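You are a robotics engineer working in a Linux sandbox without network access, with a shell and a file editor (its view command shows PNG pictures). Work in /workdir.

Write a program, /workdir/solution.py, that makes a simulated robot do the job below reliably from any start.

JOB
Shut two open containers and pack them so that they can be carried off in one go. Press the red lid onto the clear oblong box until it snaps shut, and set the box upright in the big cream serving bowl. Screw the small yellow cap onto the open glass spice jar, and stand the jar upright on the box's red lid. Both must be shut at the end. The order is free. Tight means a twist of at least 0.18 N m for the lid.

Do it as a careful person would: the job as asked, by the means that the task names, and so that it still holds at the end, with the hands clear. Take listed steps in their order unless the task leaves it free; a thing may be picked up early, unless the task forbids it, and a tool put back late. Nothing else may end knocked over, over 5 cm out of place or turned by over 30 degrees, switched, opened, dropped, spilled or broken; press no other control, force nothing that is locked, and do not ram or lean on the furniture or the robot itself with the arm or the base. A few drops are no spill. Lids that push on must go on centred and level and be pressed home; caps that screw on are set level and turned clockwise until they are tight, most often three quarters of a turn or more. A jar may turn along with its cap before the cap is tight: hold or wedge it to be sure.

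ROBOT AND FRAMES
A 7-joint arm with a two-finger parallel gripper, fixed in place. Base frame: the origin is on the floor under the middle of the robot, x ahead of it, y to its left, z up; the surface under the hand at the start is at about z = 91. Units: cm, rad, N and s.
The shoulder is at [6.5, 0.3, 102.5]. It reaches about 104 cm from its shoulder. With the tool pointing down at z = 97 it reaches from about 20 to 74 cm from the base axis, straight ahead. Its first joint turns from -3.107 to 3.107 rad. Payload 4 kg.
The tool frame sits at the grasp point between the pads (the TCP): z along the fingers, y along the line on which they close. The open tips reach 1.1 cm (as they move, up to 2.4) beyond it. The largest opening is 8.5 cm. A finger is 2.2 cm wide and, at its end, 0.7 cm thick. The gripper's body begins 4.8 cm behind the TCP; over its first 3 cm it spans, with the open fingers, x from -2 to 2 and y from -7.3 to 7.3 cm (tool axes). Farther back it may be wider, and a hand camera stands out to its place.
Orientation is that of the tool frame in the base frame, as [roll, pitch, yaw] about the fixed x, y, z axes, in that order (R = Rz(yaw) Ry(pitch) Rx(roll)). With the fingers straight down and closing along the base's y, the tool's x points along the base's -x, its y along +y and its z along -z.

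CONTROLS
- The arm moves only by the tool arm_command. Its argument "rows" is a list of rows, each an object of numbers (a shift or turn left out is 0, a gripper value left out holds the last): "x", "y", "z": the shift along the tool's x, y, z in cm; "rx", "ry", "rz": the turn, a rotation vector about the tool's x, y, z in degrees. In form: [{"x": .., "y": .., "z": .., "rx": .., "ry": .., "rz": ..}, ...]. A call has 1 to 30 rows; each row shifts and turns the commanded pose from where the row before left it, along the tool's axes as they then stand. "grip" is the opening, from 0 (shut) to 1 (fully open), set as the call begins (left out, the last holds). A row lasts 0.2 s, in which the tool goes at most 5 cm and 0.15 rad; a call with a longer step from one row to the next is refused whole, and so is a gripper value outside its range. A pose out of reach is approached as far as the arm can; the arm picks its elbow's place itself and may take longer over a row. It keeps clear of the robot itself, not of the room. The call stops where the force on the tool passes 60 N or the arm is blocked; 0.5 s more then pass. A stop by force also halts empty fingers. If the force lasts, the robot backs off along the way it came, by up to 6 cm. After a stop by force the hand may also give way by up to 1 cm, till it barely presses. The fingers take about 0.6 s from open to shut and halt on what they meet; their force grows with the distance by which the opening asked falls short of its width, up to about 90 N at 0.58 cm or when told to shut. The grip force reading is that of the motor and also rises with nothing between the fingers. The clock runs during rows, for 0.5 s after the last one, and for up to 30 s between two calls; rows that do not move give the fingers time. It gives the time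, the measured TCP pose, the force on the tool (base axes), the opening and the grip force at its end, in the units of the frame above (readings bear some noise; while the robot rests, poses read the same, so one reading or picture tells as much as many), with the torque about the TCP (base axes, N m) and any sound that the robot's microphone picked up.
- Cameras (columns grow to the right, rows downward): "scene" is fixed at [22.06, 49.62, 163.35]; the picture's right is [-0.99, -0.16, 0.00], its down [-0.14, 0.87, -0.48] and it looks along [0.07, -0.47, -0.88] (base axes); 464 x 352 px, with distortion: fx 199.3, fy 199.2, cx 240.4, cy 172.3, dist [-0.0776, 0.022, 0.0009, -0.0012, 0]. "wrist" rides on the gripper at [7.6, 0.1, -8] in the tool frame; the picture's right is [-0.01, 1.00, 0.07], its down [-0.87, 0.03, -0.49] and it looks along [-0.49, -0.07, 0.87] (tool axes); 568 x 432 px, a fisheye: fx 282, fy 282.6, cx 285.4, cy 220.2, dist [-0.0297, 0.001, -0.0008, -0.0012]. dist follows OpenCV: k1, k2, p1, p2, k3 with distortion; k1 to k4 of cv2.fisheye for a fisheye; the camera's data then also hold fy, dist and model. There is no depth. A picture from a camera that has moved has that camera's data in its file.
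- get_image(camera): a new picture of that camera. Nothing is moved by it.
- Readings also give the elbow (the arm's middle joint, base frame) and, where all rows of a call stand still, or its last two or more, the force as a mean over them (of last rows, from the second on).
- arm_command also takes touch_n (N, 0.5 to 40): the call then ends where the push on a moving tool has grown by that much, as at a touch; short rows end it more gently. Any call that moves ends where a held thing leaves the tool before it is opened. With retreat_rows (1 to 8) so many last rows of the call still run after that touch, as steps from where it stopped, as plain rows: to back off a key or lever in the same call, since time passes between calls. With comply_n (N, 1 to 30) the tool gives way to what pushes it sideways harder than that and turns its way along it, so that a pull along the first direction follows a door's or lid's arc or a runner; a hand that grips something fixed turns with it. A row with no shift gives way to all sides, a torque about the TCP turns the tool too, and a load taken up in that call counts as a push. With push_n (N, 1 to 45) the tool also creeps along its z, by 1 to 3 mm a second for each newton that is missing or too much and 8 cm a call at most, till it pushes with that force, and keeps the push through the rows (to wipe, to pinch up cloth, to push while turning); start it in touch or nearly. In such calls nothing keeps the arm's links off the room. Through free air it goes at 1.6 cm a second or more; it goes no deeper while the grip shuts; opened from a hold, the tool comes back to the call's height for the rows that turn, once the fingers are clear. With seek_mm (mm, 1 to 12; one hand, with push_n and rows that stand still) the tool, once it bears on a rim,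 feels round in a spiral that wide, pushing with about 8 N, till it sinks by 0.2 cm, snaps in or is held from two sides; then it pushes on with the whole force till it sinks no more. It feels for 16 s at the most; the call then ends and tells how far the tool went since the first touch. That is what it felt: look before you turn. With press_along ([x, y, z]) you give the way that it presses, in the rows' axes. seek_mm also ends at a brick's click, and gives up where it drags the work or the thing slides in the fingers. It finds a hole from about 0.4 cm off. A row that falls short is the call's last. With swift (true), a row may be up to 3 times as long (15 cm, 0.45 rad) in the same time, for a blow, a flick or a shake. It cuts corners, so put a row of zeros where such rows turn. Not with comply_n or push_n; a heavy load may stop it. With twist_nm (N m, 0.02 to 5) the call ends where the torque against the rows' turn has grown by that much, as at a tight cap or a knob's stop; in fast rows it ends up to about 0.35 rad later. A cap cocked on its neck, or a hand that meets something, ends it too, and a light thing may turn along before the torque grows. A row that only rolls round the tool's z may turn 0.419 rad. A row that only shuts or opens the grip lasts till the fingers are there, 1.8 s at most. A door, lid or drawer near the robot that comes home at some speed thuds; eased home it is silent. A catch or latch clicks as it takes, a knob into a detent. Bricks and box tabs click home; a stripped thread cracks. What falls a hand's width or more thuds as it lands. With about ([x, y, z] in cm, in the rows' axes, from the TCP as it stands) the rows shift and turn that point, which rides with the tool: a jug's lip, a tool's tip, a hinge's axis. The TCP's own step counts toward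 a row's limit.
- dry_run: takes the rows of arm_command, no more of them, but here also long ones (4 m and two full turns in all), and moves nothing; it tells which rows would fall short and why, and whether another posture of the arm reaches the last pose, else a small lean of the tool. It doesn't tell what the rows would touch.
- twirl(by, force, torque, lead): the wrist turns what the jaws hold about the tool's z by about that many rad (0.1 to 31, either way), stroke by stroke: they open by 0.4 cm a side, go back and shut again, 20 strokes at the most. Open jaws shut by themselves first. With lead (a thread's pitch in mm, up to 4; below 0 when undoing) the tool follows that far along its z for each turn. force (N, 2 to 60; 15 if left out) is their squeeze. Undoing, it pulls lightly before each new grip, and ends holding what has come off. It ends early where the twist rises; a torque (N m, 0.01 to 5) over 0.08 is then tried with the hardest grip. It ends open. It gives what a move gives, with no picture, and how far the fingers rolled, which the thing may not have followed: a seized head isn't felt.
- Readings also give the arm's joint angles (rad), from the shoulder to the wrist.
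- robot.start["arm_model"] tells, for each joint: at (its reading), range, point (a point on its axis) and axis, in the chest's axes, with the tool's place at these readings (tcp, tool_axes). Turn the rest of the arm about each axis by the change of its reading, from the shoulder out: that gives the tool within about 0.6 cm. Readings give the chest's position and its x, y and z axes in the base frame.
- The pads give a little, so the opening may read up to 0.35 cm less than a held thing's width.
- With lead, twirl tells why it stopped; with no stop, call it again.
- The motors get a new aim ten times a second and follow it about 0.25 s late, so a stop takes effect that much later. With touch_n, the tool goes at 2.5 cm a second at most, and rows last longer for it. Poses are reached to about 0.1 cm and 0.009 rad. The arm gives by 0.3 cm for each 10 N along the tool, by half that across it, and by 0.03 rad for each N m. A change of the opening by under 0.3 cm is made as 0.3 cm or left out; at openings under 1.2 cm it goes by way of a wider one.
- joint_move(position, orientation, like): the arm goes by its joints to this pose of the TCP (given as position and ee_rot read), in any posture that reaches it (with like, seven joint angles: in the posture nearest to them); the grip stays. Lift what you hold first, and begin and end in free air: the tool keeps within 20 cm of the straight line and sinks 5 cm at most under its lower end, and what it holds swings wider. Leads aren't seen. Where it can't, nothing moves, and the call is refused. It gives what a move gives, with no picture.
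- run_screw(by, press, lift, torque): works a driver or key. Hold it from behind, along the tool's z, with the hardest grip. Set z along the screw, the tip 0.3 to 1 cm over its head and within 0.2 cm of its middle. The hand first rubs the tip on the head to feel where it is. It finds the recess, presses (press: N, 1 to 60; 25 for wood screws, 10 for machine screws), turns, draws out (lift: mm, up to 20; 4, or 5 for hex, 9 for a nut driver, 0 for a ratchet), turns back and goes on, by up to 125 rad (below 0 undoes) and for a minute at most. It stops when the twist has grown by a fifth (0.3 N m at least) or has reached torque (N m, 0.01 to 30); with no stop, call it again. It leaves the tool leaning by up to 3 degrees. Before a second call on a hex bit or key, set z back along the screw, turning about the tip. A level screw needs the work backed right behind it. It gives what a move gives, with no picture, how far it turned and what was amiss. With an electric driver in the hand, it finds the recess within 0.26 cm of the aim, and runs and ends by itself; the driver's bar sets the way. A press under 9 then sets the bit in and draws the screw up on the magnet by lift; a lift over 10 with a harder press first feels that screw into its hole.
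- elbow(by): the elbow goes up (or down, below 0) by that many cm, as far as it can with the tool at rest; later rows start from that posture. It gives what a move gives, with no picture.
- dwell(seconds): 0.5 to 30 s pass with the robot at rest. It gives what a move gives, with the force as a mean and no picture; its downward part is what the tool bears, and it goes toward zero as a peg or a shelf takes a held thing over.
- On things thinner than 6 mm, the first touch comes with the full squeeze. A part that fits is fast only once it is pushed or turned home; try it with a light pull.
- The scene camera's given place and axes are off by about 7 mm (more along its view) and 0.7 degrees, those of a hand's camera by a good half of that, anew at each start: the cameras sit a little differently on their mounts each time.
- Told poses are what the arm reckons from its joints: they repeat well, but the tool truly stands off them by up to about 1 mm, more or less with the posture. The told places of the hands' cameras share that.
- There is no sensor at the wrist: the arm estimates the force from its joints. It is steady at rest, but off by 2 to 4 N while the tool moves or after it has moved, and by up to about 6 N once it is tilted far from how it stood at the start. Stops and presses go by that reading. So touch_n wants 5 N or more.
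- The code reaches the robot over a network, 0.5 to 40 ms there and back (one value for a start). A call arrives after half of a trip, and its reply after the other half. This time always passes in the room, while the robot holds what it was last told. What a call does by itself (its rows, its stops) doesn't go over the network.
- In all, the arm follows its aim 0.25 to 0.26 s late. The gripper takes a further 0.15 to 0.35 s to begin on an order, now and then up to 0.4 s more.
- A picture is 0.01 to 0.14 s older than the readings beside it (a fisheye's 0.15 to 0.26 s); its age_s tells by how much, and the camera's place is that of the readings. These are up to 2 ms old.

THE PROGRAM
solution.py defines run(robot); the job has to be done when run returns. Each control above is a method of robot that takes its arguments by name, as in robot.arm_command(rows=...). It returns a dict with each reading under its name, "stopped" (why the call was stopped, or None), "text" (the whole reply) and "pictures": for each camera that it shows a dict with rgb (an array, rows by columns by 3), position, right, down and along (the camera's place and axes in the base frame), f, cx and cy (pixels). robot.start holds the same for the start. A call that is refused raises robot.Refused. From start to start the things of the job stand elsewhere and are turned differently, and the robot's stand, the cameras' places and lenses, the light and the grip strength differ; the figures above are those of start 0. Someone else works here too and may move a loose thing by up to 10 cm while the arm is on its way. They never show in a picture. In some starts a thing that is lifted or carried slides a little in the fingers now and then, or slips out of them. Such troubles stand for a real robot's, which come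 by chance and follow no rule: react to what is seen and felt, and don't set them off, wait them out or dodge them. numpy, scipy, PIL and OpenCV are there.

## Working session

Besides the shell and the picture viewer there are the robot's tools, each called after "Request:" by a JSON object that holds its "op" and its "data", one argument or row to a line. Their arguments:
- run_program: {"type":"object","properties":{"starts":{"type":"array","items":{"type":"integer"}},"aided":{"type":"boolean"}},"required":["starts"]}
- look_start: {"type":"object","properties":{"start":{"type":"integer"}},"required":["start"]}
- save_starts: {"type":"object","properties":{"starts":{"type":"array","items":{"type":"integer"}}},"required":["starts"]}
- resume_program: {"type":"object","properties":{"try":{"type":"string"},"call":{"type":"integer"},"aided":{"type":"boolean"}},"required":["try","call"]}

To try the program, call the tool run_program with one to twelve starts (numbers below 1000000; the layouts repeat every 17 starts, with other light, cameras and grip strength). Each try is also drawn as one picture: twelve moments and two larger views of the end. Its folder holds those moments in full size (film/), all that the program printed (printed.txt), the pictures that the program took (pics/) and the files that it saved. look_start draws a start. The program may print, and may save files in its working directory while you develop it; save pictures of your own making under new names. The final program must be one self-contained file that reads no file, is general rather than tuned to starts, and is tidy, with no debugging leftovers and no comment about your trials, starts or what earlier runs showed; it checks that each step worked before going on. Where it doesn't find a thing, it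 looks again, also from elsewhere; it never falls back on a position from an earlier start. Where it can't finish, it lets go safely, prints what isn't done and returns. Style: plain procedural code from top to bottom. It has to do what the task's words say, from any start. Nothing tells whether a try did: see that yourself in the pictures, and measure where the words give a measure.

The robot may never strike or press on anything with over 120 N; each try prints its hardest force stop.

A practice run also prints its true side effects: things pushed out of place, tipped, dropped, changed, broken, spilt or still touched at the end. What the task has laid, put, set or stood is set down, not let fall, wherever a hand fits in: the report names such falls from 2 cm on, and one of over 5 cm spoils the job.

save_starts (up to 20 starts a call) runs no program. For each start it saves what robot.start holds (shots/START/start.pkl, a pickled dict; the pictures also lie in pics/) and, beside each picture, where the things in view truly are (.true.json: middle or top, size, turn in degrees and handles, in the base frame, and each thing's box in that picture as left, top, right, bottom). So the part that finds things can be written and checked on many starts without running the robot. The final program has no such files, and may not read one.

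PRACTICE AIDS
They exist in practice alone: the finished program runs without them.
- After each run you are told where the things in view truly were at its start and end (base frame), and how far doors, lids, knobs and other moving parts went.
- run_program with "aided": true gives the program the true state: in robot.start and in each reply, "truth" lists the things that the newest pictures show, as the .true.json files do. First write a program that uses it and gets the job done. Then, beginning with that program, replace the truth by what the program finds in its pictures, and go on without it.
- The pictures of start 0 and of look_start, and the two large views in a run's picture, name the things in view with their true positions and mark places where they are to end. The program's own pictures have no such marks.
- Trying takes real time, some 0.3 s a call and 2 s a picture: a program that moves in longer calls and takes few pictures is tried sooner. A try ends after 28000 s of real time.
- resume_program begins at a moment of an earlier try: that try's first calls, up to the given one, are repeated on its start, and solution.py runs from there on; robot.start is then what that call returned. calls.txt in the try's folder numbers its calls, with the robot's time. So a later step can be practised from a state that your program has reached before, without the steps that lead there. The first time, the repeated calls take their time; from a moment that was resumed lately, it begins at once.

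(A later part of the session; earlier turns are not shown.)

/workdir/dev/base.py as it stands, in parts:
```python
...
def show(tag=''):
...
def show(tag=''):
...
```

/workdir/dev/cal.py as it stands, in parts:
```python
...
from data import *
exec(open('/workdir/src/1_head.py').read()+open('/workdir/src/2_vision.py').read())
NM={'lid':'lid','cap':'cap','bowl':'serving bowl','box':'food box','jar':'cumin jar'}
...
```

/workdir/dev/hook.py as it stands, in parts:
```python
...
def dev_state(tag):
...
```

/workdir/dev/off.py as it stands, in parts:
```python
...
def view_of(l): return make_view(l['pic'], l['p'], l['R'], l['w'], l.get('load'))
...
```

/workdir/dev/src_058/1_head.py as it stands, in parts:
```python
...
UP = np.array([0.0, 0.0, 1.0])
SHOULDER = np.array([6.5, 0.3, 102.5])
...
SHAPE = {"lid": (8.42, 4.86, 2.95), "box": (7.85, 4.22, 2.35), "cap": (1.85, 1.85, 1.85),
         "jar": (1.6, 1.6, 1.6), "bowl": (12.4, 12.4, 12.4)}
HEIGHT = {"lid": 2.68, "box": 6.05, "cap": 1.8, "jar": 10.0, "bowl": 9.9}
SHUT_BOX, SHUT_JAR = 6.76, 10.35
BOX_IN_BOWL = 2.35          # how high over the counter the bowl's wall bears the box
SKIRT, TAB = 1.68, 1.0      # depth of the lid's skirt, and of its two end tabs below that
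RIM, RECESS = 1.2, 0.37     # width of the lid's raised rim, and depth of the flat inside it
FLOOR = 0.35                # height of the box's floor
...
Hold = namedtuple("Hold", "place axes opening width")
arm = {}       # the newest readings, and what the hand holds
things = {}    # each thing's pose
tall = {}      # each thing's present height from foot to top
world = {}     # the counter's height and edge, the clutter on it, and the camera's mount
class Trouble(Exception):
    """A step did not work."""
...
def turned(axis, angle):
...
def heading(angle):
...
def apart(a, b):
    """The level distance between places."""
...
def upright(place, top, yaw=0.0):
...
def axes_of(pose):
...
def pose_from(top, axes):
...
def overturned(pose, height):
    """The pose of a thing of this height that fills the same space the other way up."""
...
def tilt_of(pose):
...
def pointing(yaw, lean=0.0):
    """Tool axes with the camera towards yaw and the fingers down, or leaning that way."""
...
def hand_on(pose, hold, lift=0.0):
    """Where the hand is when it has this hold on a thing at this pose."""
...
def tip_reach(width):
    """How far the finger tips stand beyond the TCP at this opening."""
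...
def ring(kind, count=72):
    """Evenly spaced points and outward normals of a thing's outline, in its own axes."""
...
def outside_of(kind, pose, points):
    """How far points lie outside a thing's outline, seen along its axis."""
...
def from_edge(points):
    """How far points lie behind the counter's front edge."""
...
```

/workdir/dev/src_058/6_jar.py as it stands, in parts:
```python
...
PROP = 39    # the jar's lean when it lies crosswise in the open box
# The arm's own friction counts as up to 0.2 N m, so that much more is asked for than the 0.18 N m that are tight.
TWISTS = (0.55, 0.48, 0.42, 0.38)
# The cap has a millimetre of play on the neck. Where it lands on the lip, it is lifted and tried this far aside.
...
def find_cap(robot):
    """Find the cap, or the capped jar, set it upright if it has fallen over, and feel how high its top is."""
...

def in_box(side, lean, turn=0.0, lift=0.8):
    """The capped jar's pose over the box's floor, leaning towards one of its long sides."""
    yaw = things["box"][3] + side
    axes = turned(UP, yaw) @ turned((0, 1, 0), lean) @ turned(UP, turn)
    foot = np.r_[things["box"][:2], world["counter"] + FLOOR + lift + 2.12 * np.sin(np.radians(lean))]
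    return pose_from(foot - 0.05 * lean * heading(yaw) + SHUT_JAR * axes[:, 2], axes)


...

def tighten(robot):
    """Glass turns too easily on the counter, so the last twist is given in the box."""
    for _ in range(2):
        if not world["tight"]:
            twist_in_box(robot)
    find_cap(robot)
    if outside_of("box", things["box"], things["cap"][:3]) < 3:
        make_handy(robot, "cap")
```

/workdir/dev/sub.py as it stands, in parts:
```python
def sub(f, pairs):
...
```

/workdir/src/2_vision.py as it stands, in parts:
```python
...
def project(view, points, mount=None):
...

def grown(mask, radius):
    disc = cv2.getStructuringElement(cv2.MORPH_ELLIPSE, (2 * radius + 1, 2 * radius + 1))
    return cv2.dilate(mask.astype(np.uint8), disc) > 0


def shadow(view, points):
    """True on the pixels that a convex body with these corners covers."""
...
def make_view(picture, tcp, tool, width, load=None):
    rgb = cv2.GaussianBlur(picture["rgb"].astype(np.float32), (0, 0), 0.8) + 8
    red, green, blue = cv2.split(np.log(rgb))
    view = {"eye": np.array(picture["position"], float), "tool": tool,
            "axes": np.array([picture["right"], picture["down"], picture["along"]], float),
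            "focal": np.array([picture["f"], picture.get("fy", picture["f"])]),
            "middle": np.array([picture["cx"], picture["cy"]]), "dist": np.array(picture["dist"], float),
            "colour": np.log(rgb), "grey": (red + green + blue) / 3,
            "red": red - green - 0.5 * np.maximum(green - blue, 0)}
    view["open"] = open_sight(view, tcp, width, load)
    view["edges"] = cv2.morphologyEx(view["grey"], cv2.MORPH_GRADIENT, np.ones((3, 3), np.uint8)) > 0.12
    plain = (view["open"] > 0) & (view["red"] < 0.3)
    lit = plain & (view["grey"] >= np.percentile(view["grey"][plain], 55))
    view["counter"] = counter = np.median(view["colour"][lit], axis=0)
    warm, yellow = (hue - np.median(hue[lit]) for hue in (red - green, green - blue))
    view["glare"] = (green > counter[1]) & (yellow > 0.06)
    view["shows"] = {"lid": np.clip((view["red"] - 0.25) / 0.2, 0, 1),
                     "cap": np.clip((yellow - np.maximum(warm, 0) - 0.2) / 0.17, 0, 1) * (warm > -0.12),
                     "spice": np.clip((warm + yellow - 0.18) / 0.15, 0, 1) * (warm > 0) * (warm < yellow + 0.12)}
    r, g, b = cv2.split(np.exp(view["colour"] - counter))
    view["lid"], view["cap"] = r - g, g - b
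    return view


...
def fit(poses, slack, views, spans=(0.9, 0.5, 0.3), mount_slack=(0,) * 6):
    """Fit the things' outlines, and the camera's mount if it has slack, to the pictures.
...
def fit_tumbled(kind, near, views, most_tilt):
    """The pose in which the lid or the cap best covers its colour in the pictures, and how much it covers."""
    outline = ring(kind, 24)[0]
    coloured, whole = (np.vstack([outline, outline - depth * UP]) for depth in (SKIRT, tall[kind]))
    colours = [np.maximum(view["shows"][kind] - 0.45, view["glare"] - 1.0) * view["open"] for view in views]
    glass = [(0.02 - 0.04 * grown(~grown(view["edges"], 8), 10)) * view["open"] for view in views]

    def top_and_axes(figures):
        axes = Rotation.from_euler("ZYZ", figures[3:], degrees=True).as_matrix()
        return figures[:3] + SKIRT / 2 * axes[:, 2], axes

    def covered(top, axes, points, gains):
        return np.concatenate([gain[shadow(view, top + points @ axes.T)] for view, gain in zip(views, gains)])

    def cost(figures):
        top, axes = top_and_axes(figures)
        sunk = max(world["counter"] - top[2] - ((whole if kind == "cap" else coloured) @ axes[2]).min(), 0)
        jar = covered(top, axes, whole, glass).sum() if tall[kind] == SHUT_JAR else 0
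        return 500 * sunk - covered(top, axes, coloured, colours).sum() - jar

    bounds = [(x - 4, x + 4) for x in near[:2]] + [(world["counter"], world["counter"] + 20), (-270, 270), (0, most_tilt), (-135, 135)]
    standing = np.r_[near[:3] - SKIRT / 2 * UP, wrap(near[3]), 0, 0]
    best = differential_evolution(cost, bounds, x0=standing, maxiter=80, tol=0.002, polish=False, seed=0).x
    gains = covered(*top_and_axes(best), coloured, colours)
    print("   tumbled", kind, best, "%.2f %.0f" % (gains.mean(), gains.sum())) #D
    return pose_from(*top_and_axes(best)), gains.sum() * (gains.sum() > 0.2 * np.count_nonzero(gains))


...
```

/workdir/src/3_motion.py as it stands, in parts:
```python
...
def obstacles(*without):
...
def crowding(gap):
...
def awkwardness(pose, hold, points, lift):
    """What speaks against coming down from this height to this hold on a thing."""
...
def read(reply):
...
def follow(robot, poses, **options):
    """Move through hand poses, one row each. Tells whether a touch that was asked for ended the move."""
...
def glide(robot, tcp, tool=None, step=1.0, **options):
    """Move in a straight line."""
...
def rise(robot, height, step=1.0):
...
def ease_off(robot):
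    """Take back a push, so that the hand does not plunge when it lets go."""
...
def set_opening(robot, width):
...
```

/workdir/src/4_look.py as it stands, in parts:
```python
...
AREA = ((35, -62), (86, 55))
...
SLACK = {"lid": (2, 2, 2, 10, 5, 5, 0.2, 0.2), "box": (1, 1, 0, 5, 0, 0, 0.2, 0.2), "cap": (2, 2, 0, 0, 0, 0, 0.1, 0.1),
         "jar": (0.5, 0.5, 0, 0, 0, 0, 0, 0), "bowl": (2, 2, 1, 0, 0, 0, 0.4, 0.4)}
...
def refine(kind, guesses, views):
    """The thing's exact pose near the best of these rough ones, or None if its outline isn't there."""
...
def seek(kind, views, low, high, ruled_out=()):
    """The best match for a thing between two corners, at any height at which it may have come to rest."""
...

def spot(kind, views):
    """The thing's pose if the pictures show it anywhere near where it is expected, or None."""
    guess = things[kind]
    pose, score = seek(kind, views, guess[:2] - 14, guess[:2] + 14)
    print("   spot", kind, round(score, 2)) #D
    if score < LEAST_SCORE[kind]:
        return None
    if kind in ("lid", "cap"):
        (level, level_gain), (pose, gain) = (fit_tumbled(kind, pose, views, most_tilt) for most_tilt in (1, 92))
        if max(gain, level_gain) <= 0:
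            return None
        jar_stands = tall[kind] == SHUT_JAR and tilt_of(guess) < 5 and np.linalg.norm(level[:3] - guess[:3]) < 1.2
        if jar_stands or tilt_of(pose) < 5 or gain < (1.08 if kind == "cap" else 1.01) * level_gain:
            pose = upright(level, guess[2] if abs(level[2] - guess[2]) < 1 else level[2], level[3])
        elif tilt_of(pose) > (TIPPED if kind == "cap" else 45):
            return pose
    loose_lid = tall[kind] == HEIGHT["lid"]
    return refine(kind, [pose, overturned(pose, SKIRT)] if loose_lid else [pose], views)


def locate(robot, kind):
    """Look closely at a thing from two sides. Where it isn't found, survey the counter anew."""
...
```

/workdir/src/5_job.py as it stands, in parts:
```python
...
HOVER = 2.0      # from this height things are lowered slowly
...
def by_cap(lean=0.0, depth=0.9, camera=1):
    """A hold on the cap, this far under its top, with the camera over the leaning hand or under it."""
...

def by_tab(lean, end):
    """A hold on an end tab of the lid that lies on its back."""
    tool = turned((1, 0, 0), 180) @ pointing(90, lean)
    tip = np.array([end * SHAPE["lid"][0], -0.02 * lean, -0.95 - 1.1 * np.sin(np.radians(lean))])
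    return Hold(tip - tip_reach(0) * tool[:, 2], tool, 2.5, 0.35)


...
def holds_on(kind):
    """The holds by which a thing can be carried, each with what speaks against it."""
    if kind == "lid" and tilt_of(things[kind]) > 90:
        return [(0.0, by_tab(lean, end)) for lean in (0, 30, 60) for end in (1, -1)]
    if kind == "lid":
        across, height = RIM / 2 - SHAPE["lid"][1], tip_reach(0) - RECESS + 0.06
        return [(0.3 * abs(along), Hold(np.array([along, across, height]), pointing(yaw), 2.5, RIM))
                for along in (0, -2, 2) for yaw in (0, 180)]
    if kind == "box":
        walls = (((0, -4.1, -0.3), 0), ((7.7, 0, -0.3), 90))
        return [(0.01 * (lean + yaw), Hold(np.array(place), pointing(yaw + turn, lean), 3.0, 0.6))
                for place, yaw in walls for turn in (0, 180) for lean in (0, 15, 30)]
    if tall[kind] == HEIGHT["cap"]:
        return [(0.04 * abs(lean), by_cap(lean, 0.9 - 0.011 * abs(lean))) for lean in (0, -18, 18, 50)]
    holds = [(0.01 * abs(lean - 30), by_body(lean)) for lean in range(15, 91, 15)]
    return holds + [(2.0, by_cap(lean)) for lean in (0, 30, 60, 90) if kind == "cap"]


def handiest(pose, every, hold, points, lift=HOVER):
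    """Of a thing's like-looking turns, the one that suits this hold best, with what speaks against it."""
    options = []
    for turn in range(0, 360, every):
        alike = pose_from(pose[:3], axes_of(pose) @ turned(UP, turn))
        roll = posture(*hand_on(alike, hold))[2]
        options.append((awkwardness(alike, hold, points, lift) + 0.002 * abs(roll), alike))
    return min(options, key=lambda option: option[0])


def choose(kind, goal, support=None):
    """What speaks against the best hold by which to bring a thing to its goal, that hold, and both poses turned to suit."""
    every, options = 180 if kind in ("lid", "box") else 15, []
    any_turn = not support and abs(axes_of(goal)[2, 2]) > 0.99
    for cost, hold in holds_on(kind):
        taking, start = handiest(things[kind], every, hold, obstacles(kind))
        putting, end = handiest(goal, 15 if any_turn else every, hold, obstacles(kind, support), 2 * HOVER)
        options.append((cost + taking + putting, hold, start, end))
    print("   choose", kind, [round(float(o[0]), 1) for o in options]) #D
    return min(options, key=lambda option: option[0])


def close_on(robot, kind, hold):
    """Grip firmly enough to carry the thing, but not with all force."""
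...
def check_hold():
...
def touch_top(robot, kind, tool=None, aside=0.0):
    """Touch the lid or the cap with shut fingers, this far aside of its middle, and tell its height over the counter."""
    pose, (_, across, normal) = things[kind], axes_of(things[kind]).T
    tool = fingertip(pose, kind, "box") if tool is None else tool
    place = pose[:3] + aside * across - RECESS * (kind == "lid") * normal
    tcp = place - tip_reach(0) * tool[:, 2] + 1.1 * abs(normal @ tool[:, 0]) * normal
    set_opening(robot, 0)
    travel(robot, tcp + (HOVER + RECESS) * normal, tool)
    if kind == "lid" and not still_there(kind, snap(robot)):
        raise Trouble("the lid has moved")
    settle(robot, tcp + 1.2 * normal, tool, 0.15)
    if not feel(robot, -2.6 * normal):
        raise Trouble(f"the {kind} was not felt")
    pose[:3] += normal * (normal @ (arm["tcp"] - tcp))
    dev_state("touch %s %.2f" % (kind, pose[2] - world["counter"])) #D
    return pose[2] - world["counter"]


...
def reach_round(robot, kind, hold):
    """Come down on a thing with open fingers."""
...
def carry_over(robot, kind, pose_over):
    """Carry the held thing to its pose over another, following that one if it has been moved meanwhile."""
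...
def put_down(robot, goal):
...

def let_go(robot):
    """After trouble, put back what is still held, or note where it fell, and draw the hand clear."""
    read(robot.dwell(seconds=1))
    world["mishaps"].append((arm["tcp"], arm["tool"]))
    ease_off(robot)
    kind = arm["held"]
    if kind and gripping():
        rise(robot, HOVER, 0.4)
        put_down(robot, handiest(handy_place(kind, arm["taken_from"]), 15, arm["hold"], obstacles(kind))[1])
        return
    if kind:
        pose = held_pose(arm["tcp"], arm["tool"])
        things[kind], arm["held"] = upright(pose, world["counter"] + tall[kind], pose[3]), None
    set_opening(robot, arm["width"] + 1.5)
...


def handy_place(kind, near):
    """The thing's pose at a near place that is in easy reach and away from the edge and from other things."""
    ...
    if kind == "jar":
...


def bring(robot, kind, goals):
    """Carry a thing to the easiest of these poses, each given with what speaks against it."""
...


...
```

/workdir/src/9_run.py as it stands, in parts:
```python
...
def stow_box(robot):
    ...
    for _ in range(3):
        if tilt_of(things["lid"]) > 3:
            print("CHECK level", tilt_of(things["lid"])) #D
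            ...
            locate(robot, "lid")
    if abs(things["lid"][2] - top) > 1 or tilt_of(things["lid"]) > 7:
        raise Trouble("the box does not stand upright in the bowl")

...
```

View /workdir/dev/show.png

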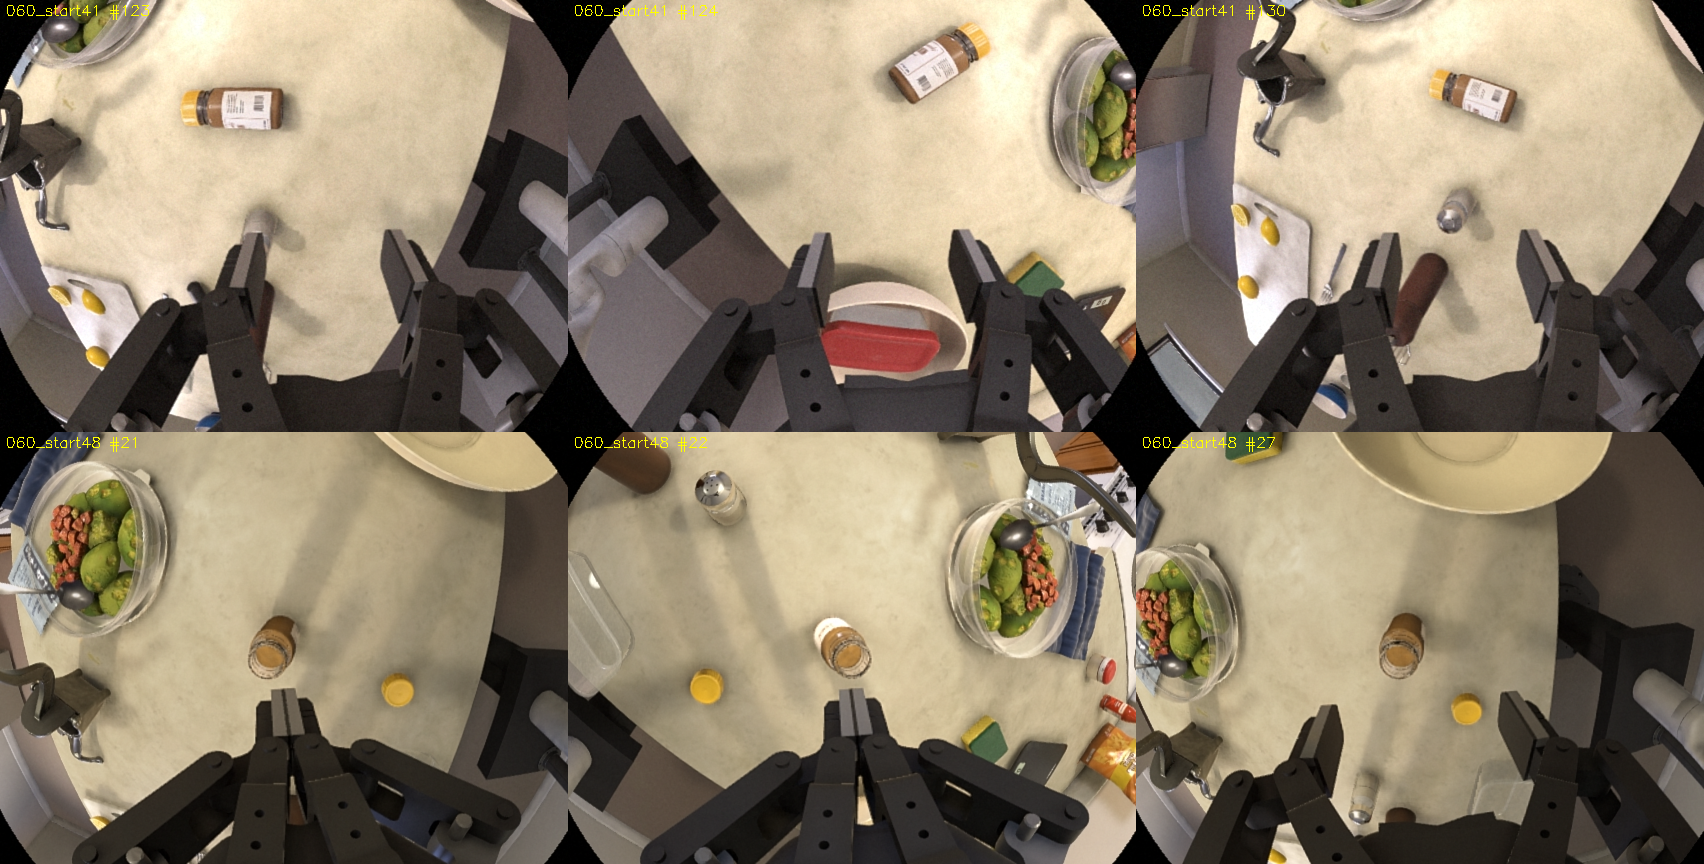

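```bash
cd /workdir && cat > dev/t10.py <<'E'
exec(open('/workdir/dev/off.py').read())
for d in sorted(glob.glob('/workdir/runs/060*')+glob.glob('/workdir/runs/056*')):
    L=pickle.load(open(d+'/views.pkl','rb')); C=[];A=[]
    for l in L[:10]+L[10::5]:
        world.update(mount=L[12]['mount'],counter=l['counter']); T=l['truth']
        if l['held'] : continue
        v=view_of(l); ch=v['colour']-v['counter']; wy=np.dstack([ch[...,0]-ch[...,1],ch[...,1]-ch[...,2]])
        m=(v['shows']['cap']>0.5)&(v['open']>0)
        if 'cap' in T:
            s=shadow(v,np.array(T['cap']['centre'])+ring('cap',12)[0]*0.8); C.append(wy[s&m])
        if 'peeled avocado half' in T:
            s=shadow(v,np.array(T['peeled avocado half']['centre'])+ring('cap',12)[0]*4); A.append(wy[s&m])
    C=np.vstack(C); A=np.vstack(A+[np.zeros((1,2))+[0,1]])
    print(d[-11:],'cap warm',np.percentile(C[:,0],[1,10,50]),'yel',np.percentile(C[:,1],[10,50]),'| avo n',len(A),'warm',np.percentile(A[:,0],[50,90,97]))
E
cat > dev/t11.py <<'E'
exec(open('/workdir/dev/off.py').read())
E=[]
for d in sorted(sum((glob.glob('/workdir/runs/'+p) for p in sys.argv[1:]),[])):
    L=pickle.load(open(d+'/views.pkl','rb')); i=0
    while i<len(L)-1:
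        l=L[i]
        if l['stack'][-2:]!=['locate','look_at']: i+=1; continue
        i+=2; world.update(mount=l['mount'],counter=l['counter']); things.clear(); things.update(l['things']); tall.update(l['tall'])
        if 'jar' not in things: continue
        V=[view_of(x) for x in L[i-2:i]]
        if np.linalg.norm(project(V[0],things['jar'][:3]-5*UP)-project(V[1],things['jar'][:3]-5*UP))>8: continue
        g=things['jar']; t=np.array(L[i-1]['truth']['jar']['centre'])
        p,s=seek('jar',V,g[:2]-14,g[:2]+14); out=[]
        for dx,dy in [(0,0)]+[1.0*heading(a)[:2] for a in range(0,360,45)]:
            f,_,sh=fit({'jar':p+np.r_[dx,dy,np.zeros(6)]},{'jar':SLACK['jar']},V,(.7,.5,.3)); out.append((sh['jar'],apart(f['jar'],t)))
        b=max(out); e=(apart(p,t),*out[0],*b,max([o[0] for o in out if o[1]>.6],default=0)); E.append(e)
        if max(e[0],e[2],e[4])>.45: print(d[-11:],i,np.array(e))
E=np.array(E); print(len(E),E.mean(0),E.min(0),E.max(0))
E
python dev/t10.py > dev/a.txt & python dev/t11.py '060*' '058*' '056*' > dev/b.txt; wait; cat dev/a.txt dev/b.txt
```

```text
056_start21 cap warm [0.1  0.11 0.13] yel [0.86 0.97] | avo n 1 warm [0. 0. 0.]
056_start22 cap warm [0.11 0.13 0.14] yel [0.85 1.13] | avo n 1 warm [0. 0. 0.]
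056_start24 cap warm [0.19 0.2  0.21] yel [0.81 0.94] | avo n 1 warm [0. 0. 0.]
056_start25 cap warm [0.01 0.07 0.11] yel [0.75 0.91] | avo n 1 warm [0. 0. 0.]
056_start26 cap warm [0.05 0.08 0.11] yel [0.61 0.83] | avo n 1 warm [0. 0. 0.]
056_start27 cap warm [0.02 0.05 0.14] yel [0.81 1.02] | avo n 1 warm [0. 0. 0.]
056_start28 cap warm [0.09 0.11 0.12] yel [0.87 1.08] | avo n 1 warm [0. 0. 0.]
056_start29 cap warm [0.08 0.1  0.12] yel [0.7  0.82] | avo n 1 warm [0. 0. 0.]
056_start30 cap warm [0.11 0.12 0.14] yel [0.51 0.69] | avo n 1 warm [0. 0. 0.]
056_start31 cap warm [0.07 0.13 0.15] yel [0.69 0.82] | avo n 1 warm [0. 0. 0.]
060_start39 cap warm [0.15 0.19 0.21] yel [0.77 1.02] | avo n 1 warm [0. 0. 0.]
060_start40 cap warm [0.06 0.09 0.12] yel [0.86 1.43] | avo n 1 warm [0. 0. 0.]
060_start41 cap warm [0.13 0.15 0.2 ] yel [0.48 0.76] | avo n 1 warm [0. 0. 0.]
060_start42 cap warm [0.07 0.11 0.15] yel [0.76 0.98] | avo n 1 warm [0. 0. 0.]
060_start43 cap warm [0.09 0.1  0.11] yel [0.98 1.12] | avo n 1 warm [0. 0. 0.]
060_start44 cap warm [0.12 0.13 0.14] yel [1.54 2.03] | avo n 1 warm [0. 0. 0.]
060_start45 cap warm [-0.   -0.    0.13] yel [0.89 1.25] | avo n 1 warm [0. 0. 0.]
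060_start46 cap warm [0.08 0.1  0.12] yel [0.74 1.  ] | avo n 1 warm [0. 0. 0.]
060_start47 cap warm [0.05 0.08 0.1 ] yel [0.59 0.71] | avo n 1 warm [0. 0. 0.]
060_start48 cap warm [0.14 0.15 0.16] yel [0.72 0.87] | avo n 1 warm [0. 0. 0.]
060_start49 cap warm [0.08 0.14 0.19] yel [0.82 1.1 ] | avo n 1 warm [0. 0. 0.]
060_start50 cap warm [-0.04 -0.04  0.02] yel [0.65 0.75] | avo n 1 warm [0. 0. 0.]
056_start28 12 [0.5  0.69 0.15 0.7  0.14 0.38]
056_start29 12 [0.5  0.89 0.18 0.89 0.18 0.48]
056_start29 22 [0.46 0.83 0.14 0.83 0.16 0.63]
060_start48 22 [0.91 0.52 1.25 0.76 0.1  0.58]
060_start48 28 [0.95 0.38 1.45 0.84 0.1  0.48]
060_start48 40 [0.51 0.83 0.14 0.83 0.14 0.56]
060_start49 22 [0.47 0.7  0.02 0.81 0.1  0.5 ]
060_start50 12 [0.73 0.72 0.43 0.73 0.46 0.5 ]
80 [0.26 0.76 0.16 0.79 0.14 0.47] [0.   0.38 0.02 0.55 0.01 0.31] [0.95 0.94 1.45 0.94 0.46 0.63]
```

```bash
cd /workdir && cat > dev/t10.py <<'E'
exec(open('/workdir/dev/off.py').read())
rows=[]
for run,i in (('060_start41',124),('060_start41',131),('060_start48',22),('060_start50',7),('060_start39',7)):
    L=pickle.load(open('runs/%s/views.pkl'%run,'rb')); l=L[i-1]; world.update(mount=L[12]['mount'],counter=l['counter'])
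    v=view_of(l); ch=v['colour']-v['counter']; wy=np.dstack([ch[...,0]-ch[...,1],ch[...,1]-ch[...,2],ch[...,0]])
    m=(v['shows']['cap']>0.5)&(v['open']>0)
    n,lab,st,cen=cv2.connectedComponentsWithStats(m.astype(np.uint8))
    for k in np.argsort(-st[1:,4])[:5]+1: print(run,i,cen[k].astype(int),st[k,4],'warm',np.percentile(wy[lab==k][:,0],[10,50,90]),'yel,red',np.median(wy[lab==k][:,1:],0))
    rows.append(cv2.resize(np.vstack([l['pic']['rgb'],np.dstack([v['shows']['cap']*255]*3).astype(np.uint8)]),None,fx=.5,fy=.5))
cv2.imwrite('dev/show.png',np.hstack(rows)[...,::-1])
E
python dev/t10.py
```

```text
060_start41 124 [535 146] 1512 warm [-0.1  -0.06  0.01] yel,red [ 0.58 -0.66]
060_start41 124 [525  94] 132 warm [-0.08 -0.06 -0.02] yel,red [ 0.5  -0.53]
060_start41 124 [414  49] 107 warm [0.15 0.17 0.19] yel,red [0.58 0.03]
060_start41 124 [407  34] 67 warm [0.11 0.14 0.15] yel,red [0.5  0.05]
060_start41 124 [464 256] 37 warm [0.1  0.12 0.13] yel,red [ 0.44 -0.39]
060_start41 131 [291 109] 5098 warm [-0.11 -0.06  0.01] yel,red [ 0.56 -0.6 ]
060_start41 131 [272  50] 303 warm [-0.03  0.03  0.11] yel,red [ 0.53 -0.49]
060_start41 131 [ 32 176] 274 warm [0.1  0.15 0.17] yel,red [ 0.88 -0.15]
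060_start41 131 [249  55] 122 warm [0.01 0.02 0.05] yel,red [ 0.47 -0.31]
060_start41 131 [206 240] 74 warm [0.12 0.14 0.15] yel,red [ 0.5 -0. ]
060_start48 22 [437 155] 2999 warm [-0.1  -0.07  0.01] yel,red [ 0.67 -0.54]
060_start48 22 [138 254] 882 warm [0.15 0.17 0.18] yel,red [ 0.96 -0.03]
060_start48 22 [536 319] 300 warm [0.23 0.27 0.35] yel,red [ 0.65 -0.14]
060_start48 22 [477 124] 281 warm [-0.01  0.01  0.16] yel,red [ 0.61 -0.42]
060_start48 22 [439  87] 131 warm [-0.1  -0.05  0.02] yel,red [ 0.56 -0.73]
060_start50 7 [139 161] 5367 warm [-0.09 -0.04  0.04] yel,red [ 0.75 -0.35]
060_start50 7 [113 111] 439 warm [-0.01  0.05  0.16] yel,red [ 0.68 -0.28]
060_start50 7 [222 277] 301 warm [0.23 0.24 0.25] yel,red [ 0.56 -0.17]
060_start50 7 [531 142] 230 warm [-0.02  0.08  0.13] yel,red [ 0.5  -0.67]
060_start50 7 [358 206] 220 warm [-0.05  0.09  0.12] yel,red [ 0.42 -0.37]
060_start39 7 [195 103] 5631 warm [-0.11 -0.08 -0.  ] yel,red [ 0.56 -0.41]
060_start39 7 [233 378] 414 warm [0.15 0.17 0.26] yel,red [0.55 0.21]
060_start39 7 [170  45] 409 warm [-0.04  0.02  0.13] yel,red [ 0.58 -0.38]
060_start39 7 [148  55] 132 warm [-0.    0.01  0.09] yel,red [ 0.52 -0.27]
060_start39 7 [191 143] 76 warm [-0.11 -0.04 -0.01] yel,red [ 0.45 -0.59]
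```

View /workdir/dev/show.png

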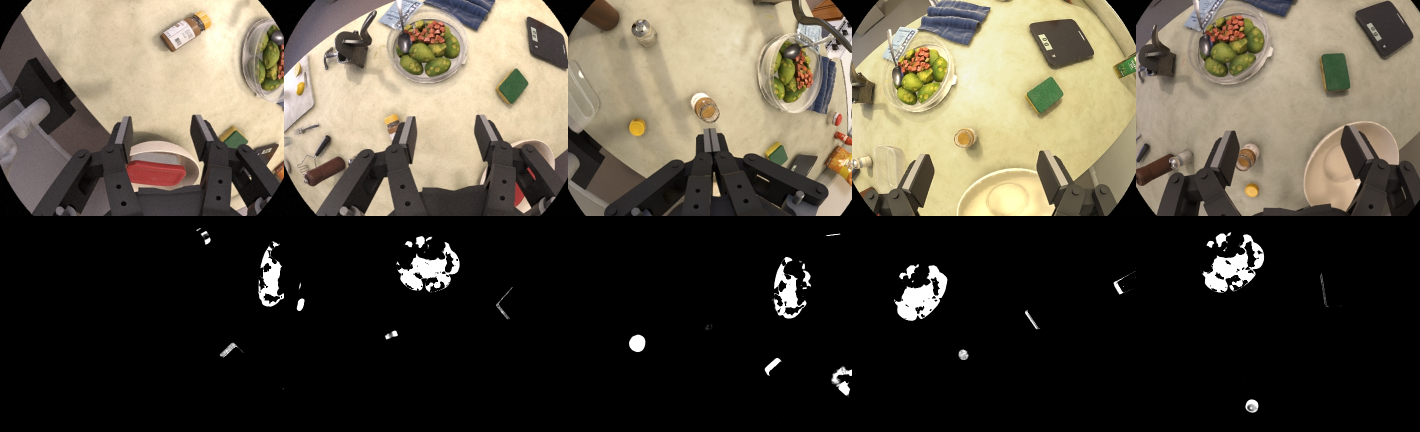

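```bash
cd /workdir && cp -r src dev/src_060 && python - <<'E'
import sys; sys.path.insert(0,'dev')
from sub import sub
sub('src/2_vision.py',[
('''def grown(mask, radius):
    disc = cv2.getStructuringElement(cv2.MORPH_ELLIPSE, (2 * radius + 1, 2 * radius + 1))
    return cv2.dilate(mask.astype(np.uint8), disc) > 0
''','''def disc(radius):
    return cv2.getStructuringElement(cv2.MORPH_ELLIPSE, (2 * radius + 1, 2 * radius + 1))


def grown(mask, radius):
    return cv2.dilate(mask.astype(np.uint8), disc(radius)) > 0
'''),
('''    view["shows"] = {''','''    greens = grown((yellow > 0.3) & (warm + 0.15 * (red - counter[0]) < -0.1) & (warm < 0), 5)
    golden = np.clip((yellow - np.maximum(warm, 0) - 0.2) / 0.17, 0, 1) * ~greens
    view["shows"] = {'''),
('''np.clip((yellow - np.maximum(warm, 0) - 0.2) / 0.17, 0, 1) * (warm > -0.12),''','''cv2.morphologyEx(golden, cv2.MORPH_CLOSE, disc(9)),'''),
])
sub('src/4_look.py',[
('''def spot(kind, views):''','''def look_alikes(kind, pose):
    """The poses that a rough match can't tell apart: the jar's many rings, the loose lid's slope and face."""
    if kind == "jar":
        return [pose] + [upright(pose[:3] + heading(angle), pose[2]) for angle in range(0, 360, 45)]
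    if tall[kind] != HEIGHT["lid"]:
        return [pose]
    slopes = [pose, pose * (1, 1, 1, 1, -1.3, -1.3, 1, 1)] if tilt_of(pose) > 5 else [pose]
    return slopes + [overturned(slope, SKIRT) for slope in slopes]


def spot(kind, views):'''),
('''else 45):
            return pose
    loose_lid = tall[kind] == HEIGHT["lid"]
    return refine(kind, [pose, overturned(pose, SKIRT)] if loose_lid else [pose], views)''','''else 60):
            return pose
    return refine(kind, look_alikes(kind, pose), views)'''),
])
sub('src/5_job.py',[
('''def by_tab(lean, end):''','''def by_rim(along, yaw, cant):
    """A pinch on a long side of the lid's raised rim, with the hand upright or canted outward."""
    tool = turned((1, 0, 0), cant) @ pointing(yaw)
    tip = np.array([along, RIM / 2 - SHAPE["lid"][1], 0.06 - RECESS - 0.012 * cant])
    return Hold(tip - tip_reach(0) * tool[:, 2], tool, 2.5, RIM)


def by_tab(lean, end):'''),
(('        across, height = RIM / 2','    if kind == "box":'),'''        return [(0.3 * abs(along) + 0.4 * cant, by_rim(along, yaw, cant))
                for along, yaw, cant in product((0, -2, 2), (0, 180), (0, 20))]
'''),
('''    any_turn = not support and abs(axes_of(goal)[2, 2]) > 0.99
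''',''),
("15 if any_turn else every, hold","every, hold"),
("1.1 * abs(normal @ tool[:, 0]) * normal","np.abs(normal @ tool) @ (1.1, 0.7, 0) * normal"),
('''        put_down(robot, handiest(handy_place(kind, arm["taken_from"]), 15, arm["hold"], obstacles(kind))[1])
''','''        put_back(robot)
'''),
('''def let_go(robot):''','''def put_back(robot):
    kind = arm["held"]
    put_down(robot, handiest(handy_place(kind, arm["taken_from"]), ALIKE[kind], arm["hold"], obstacles(kind))[1])


def let_go(robot):'''),
('''    every, options = 180 if kind in ("lid", "box") else 15, []
''','''    every, options = ALIKE[kind], []
'''),
(('def handy_place','def bring'),'''def handy_place(kind, near, drawback=lambda pose: 0):
    """The thing's pose at a near place that is in easy reach and away from the edge and from other things."""
    places, points = world["bare"][::3], obstacles(kind)
    in_the_way = points[:, 2] > world["counter"] + tall[kind] + 1
    if kind == "jar":
        in_the_way |= apart(points, things["cap"]) < 3
    lacks = np.maximum([apart(places, SHOULDER) - 57, SHAPE[kind][0] + 5 - from_edge(places)], 0)
    costs = (lacks ** 2).sum(0) / 2 + 0.25 * apart(places, near)
    best, least = None, np.inf
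    for index, turn in product(np.argsort(costs), (0, 30, -30, 60, -60, 90) if ALIKE[kind] == 180 else [0]):
        if costs[index] >= least:
            break
        pose = upright(places[index], world["counter"] + tall[kind], near[3] + turn)
        gaps = outside_of(kind, pose, points)
        lack = (np.where(in_the_way, 9, 5) - gaps).max(initial=0)
        cost = costs[index] + 0.01 * abs(turn) + lack ** 2 / 2 + 10 * crowding(gaps.min())
        if cost < least:
            cost += drawback(pose)
        if cost < least:
            best, least = pose, cost
    return best


'''),
])
sub('src/1_head.py',[('''SHUT_BOX, SHUT_JAR =''','''ALIKE = {"lid": 180, "box": 180, "cap": 15, "jar": 15}    # turns after which a thing looks the same
SHUT_BOX, SHUT_JAR =''')])
sub('src/6_jar.py',[
("TWISTS = (0.55, 0.48, 0.42, 0.38)","TWISTS = (0.5, 0.38)"),
(('def in_box','def tighten'),'''def in_box(box, side, lean, turn=0.0, lift=0.8):
    """The capped jar's pose over the box's floor, leaning towards one of its long sides."""
    yaw = box[3] + side
    axes = turned(UP, yaw) @ turned((0, 1, 0), lean) @ turned(UP, turn)
    foot = np.r_[box[:2], world["counter"] + FLOOR + lift + 2.12 * np.sin(np.radians(lean))]
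    return pose_from(foot - 0.05 * lean * heading(yaw) + SHUT_JAR * axes[:, 2], axes)


def wedgings(box):
    """The holds and sides for wedging the jar in the box at this pose, each with what speaks against it."""
    options, points = [], obstacles("cap", "box")
    for lean, camera, side in product((30, 20), (1, -1), (90, -90)):
        hold = by_cap(lean, 0.95, camera)
        poses = in_box(box, side, 0, 0, HEIGHT["box"] - 1), in_box(box, side, PROP, 15), in_box(box, side, PROP, -15)
        cost = sum(awkwardness(pose, hold._replace(opening=hold.width), points, HOVER) for pose in poses)
        options.append((cost + 0.02 * (30 - lean), hold, side))
    return options


def choose_wedging(robot):
    """The best hold and side for wedging the jar. The box is moved first if the hand has no room or reach there."""
    def drawback(box):
        return 3 * min(cost for cost, _, _ in wedgings(box))

    if drawback(things["box"]) > 6 or apart(things["box"], SHOULDER) > 61:
        bring(robot, "box", [(0, handy_place("box", things["box"], drawback))])
        locate(robot, "box")
    options = [(cost, *handiest(things["cap"], 15, hold, obstacles("cap")), hold, side)
               for cost, hold, side in wedgings(things["box"])]
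    print("   choose wedging", [round(float(o[0] + o[1]), 1) for o in options]) #D
    things["cap"], hold, side = min(options, key=lambda option: option[0] + option[1])[2:]
    return hold, side


def twist_wedged(robot, side, twist):
    """Press the jar into the box and turn the cap. Tells whether the twist grew by as much as asked."""
    hold = arm["hold"]
    glide(robot, *hand_on(in_box(things["box"], side, PROP, 15), hold), 0.5)
    read(robot.arm_command(rows=[{}] * 10, push_n=42, press_along=(-UP @ arm["tool"]).tolist()))
    dev_state("wedged") #D
    clockwise = dict(zip(("rx", "ry", "rz"), (-UP @ hold.axes).tolist()))
    reply = read(robot.arm_command(rows=[clockwise] * 30, about=((-UP - hold.place) @ hold.axes).tolist(), twist_nm=twist))
    print("CHECK twist" if twist < 0.5 else "twist", twist, (reply["stopped"] or "no stop")[:34], reply.get("heard") or ""); dev_state("twisted") #D
    check_hold()
    ease_off(robot)
    rise(robot, 0.8)
    return "torque grew" in str(reply["stopped"]) and arm["width"] < hold.width + 0.15


def twist_in_box(robot):
    """Wedge the jar in the open box, with its foot against one side and its body on the other's rim, and twist."""
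    find_cap(robot)
    locate(robot, "box")
    hold, side = choose_wedging(robot)
    reach_round(robot, "cap", hold)
    close_on(robot, "cap", hold)
    carry_over(robot, "box", lambda: in_box(things["box"], side, 0, 0, HEIGHT["box"] + 1))
    leans = [hand_on(in_box(things["box"], side, lean), hold) for lean in np.linspace(0, PROP, 14)]
    if glide(robot, *leans[0], 0.5, touch_n=12):
        raise Trouble("the jar does not go into the box")
    set_opening(robot, 0)
    follow(robot, leans)
    world["tight"] = any(twist_wedged(robot, side, twist) for twist in TWISTS)
    glide(robot, *leans[-1], 0.5)
    follow(robot, leans[::-1])
    rise(robot, HEIGHT["box"])
    put_back(robot)


'''),
])
E
cat > dev/t9.py <<'E'
exec(open('/workdir/dev/off.py').read())
L=pickle.load(open('runs/060_start41/views.pkl','rb'))
def state(i):
    l=L[i-1]; world.update(mount=l['mount'],counter=l['counter']); things.clear(); things.update(l['things']); tall.update(l['tall'])
for i,k in ((49,'lid'),(51,'lid'),(65,'lid'),(77,'lid'),(89,'lid'),(91,'lid'),(124,'cap')):
    state(i); q=spot(k,[view_of(x) for x in L[i-2:i]]); print(i,q,q is not None and tilt_of(q))
state(134); print(seek('cap',[view_of(x) for x in L[124:134]],*AREA))
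E
python dev/t9.py > dev/a.txt & python dev/t4.py '060_start50' '060_start45' '058_start34' '056_start31' '054*' > dev/b.txt; wait; cat dev/a.txt dev/b.txt; grep -A7 "CHECK level" runs/060_start43/log.txt | grep -v "tumbled\|spot" | cut -c1-140
```

```text
49 [ 52.53   1.46  94.73 -98.57 -42.44   0.15  -0.01   0.09] 42.44291526999125
51 None False
65 [ 52.55   1.45  94.79 -98.54 -41.96   0.16  -0.01  -0.01] 41.96146828282686
77 None False
89 [52.51  1.41 94.62 81.45 41.44 -0.38  0.04 -0.01] 41.44592343598475
91 [ 51.22   1.61  92.64  81.47 196.36   0.99  -0.05  -0.49] 163.61526498161456
124 None False
(array([ 85.6 ,  33.  , 103.23,   0.  ,   0.  ,   0.  ,   0.  ,   0.  ]), 0.31955111026763916)
058_start34 56 lid [ 5.9  -3.96 61.31  3.03] 116 -143
058_start34 58 lid [ 5.97 -4.38 63.77  2.82] 116 -159
058_start34 78 cap [ 0.03  0.73 -6.22  8.61] 90 -1
058_start34 80 cap [0.11 0.25 0.81 6.35] 90 -2
058_start34 82 cap [ 0.09  0.09 -1.06  6.38] 90 -2
058_start34 84 cap [ 0.11  0.33 -2.61  6.74] 90 -2
058_start34 86 cap [0.09 0.24 0.65 6.35] 90 -1
058_start34 88 cap [ 0.08  0.28 -0.49  7.06] 90 -1
058_start34 90 cap [ 0.08  0.51 -2.16  7.36] 90 0
058_start34 92 cap [0.05 0.17 0.5  7.26] 90 1
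058_start34 94 cap [0.09 0.09 0.77 7.29] 90 -1
058_start34 98 cap NONE
058_start34 100 cap NONE
056_start31 63 cap [ 0.36 -0.88 52.01  4.68] 1 -7
/054_start6 2 cap [ 0.18  0.26 -2.71  8.23] 90 -7
/054_start6 4 cap [ 0.16  0.07 -1.22  8.7 ] 90 -5
cap 46 [ 0.01 -0.88 -6.22  1.84] [0.1  0.11 0.72 4.2 ] [ 0.36  0.73 52.01  8.7 ]
lid 19 [ 0.02 -4.38 -0.44  2.8 ] [ 0.69 -0.26  6.78  3.22] [ 5.97  0.66 63.77  3.93]
CHECK level 3.221782725212376
 #55 refine share 0.97 lid [ 47.32 -48.86  99.55] err [ 0.03  0.14 -0.45  0.08] [-4.34  0.62  0.17  0.13] tilt 0
CHECK level 4.388670866974278
 #57 refine share 1.00 lid [ 47.21 -48.83  99.56] err [-0.02 -0.02 -0.44 -0.08] [ 0.33 -0.47  0.18  0.11] tilt 0
```

```bash
cd /workdir && python - <<'E'
import sys; sys.path.insert(0,'dev')
from sub import sub
sub('src/2_vision.py',[
(('    bounds = [(x - 4','    best = diff'),'''    bounds = [(x - 4, x + 4) for x in near[:2]] + [(world["counter"], world["counter"] + 20),
                                                   (near[3] - 20, near[3] + 200), sorted((0, most_tilt)), (-135, 135)]
    standing = np.r_[near[:3] - SKIRT / 2 * UP, near[3] + 90, 0, 90]
''')])
sub('src/4_look.py',[
('''the jar's many rings, the loose lid's slope and face.''','''the jar's many rings, the loose lid's two faces.'''),
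(('    if tall[kind] != HEIGHT["lid"]:','def spot'),'''    return [pose, overturned(pose, SKIRT)] if tall[kind] == HEIGHT["lid"] else [pose]


'''),
('''        (level, level_gain), (pose, gain) = (fit_tumbled(kind, pose, views, most_tilt) for most_tilt in (1, 92))
''','''        (level, level_gain), *tilted = (fit_tumbled(kind, pose, views, most_tilt) for most_tilt in (1, 92, -92))
        pose, gain = max(tilted, key=lambda match: match[1])
''')])
sub('src/9_run.py',[('tilt_of(things["lid"]) > 3:','tilt_of(things["lid"]) > 5:'),('tilt_of(things["lid"]) > 7:','tilt_of(things["lid"]) > 8:')])
E
cat > dev/t10.py <<'E'
exec(open('/workdir/dev/off.py').read())
rows=[]
for run,idx in (('060_start41',(123,124,130,131,132)),('058_start34',(97,98))):
    L=pickle.load(open('runs/%s/views.pkl'%run,'rb'))
    for i in idx:
        l=L[i-1]; world.update(mount=l['mount'],counter=l['counter']); v=view_of(l)
        u,w=np.maximum(project(v,np.array(l['truth']['cap']['centre'])).astype(int),40)
        a=l['pic']['rgb']; m=(np.dstack([v['shows']['cap']]*2+[1-v['open']])*255).astype(np.uint8)
        c=lambda im: cv2.resize(im[w-40:w+40,u-40:u+40],(200,200),interpolation=cv2.INTER_NEAREST)
        rows.append(np.vstack([c(a),c(m)])); ch=(v['colour']-v['counter'])[w-2:w+3,u-2:u+3].mean((0,1))
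        print(i,np.exp(v['counter']),ch[0]-ch[1],ch[1]-ch[2],ch[1],l['stack'])
cv2.imwrite('dev/show.png',np.hstack(rows)[...,::-1])
E
python dev/t9.py & python dev/t10.py; wait
```

```text
123 [242.81 222.29 190.2 ] 0.07156662 0.24101737 -0.04452261 ['stow_jar', 'jar_stowed', 'locate', 'look_at']
124 [243.15 222.54 188.99] 0.11823776 0.32531106 -0.1550468 ['stow_jar', 'jar_stowed', 'locate', 'look_at']
130 [242.58 222.05 190.74] 0.10807328 0.37260848 -0.06854271 ['stow_jar', 'jar_stowed', 'locate', 'survey']
131 [252.7  231.71 198.57] 0.12871374 0.4105482 -0.13253646 ['stow_jar', 'jar_stowed', 'locate', 'survey']
132 [232.4  213.87 186.81] 0.10715458 0.26014417 -0.24083136 ['stow_jar', 'jar_stowed', 'locate', 'survey']
97 [203.8  184.55 152.36] -0.01291611 -0.028490752 -0.051982306 ['stow_jar', 'stow_box', 'locate', 'look_at']
98 [222.03 200.5  167.69] 0.10021246 0.8330338 -0.16208225 ['stow_jar', 'stow_box', 'locate', 'look_at']
49 [ 52.53   1.46  94.73 -98.57 -42.45   0.16  -0.01   0.09] 42.45496041679262
51 [52.53  1.43 94.54 81.47 42.28 -0.52  0.07  0.05] 42.28490677964018
65 [ 52.56   1.45  94.79 -98.54 -42.1    0.16  -0.01  -0.  ] 42.09873656818992
77 [ 52.55   1.44  94.63 -98.52 -42.13   0.26   0.03   0.02] 42.128256119755775
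89 [ 52.5    1.41  94.62 -98.55 -41.41   0.39   0.04  -0.01] 41.41244803115257
91 [ 52.55   1.44  94.71 -98.53 -41.71   0.23   0.03  -0.01] 41.713696346139656
124 None False
(array([ 85.6 ,  33.  , 103.23,   0.  ,   0.  ,   0.  ,   0.  ,   0.  ]), 0.31955111026763916)
```

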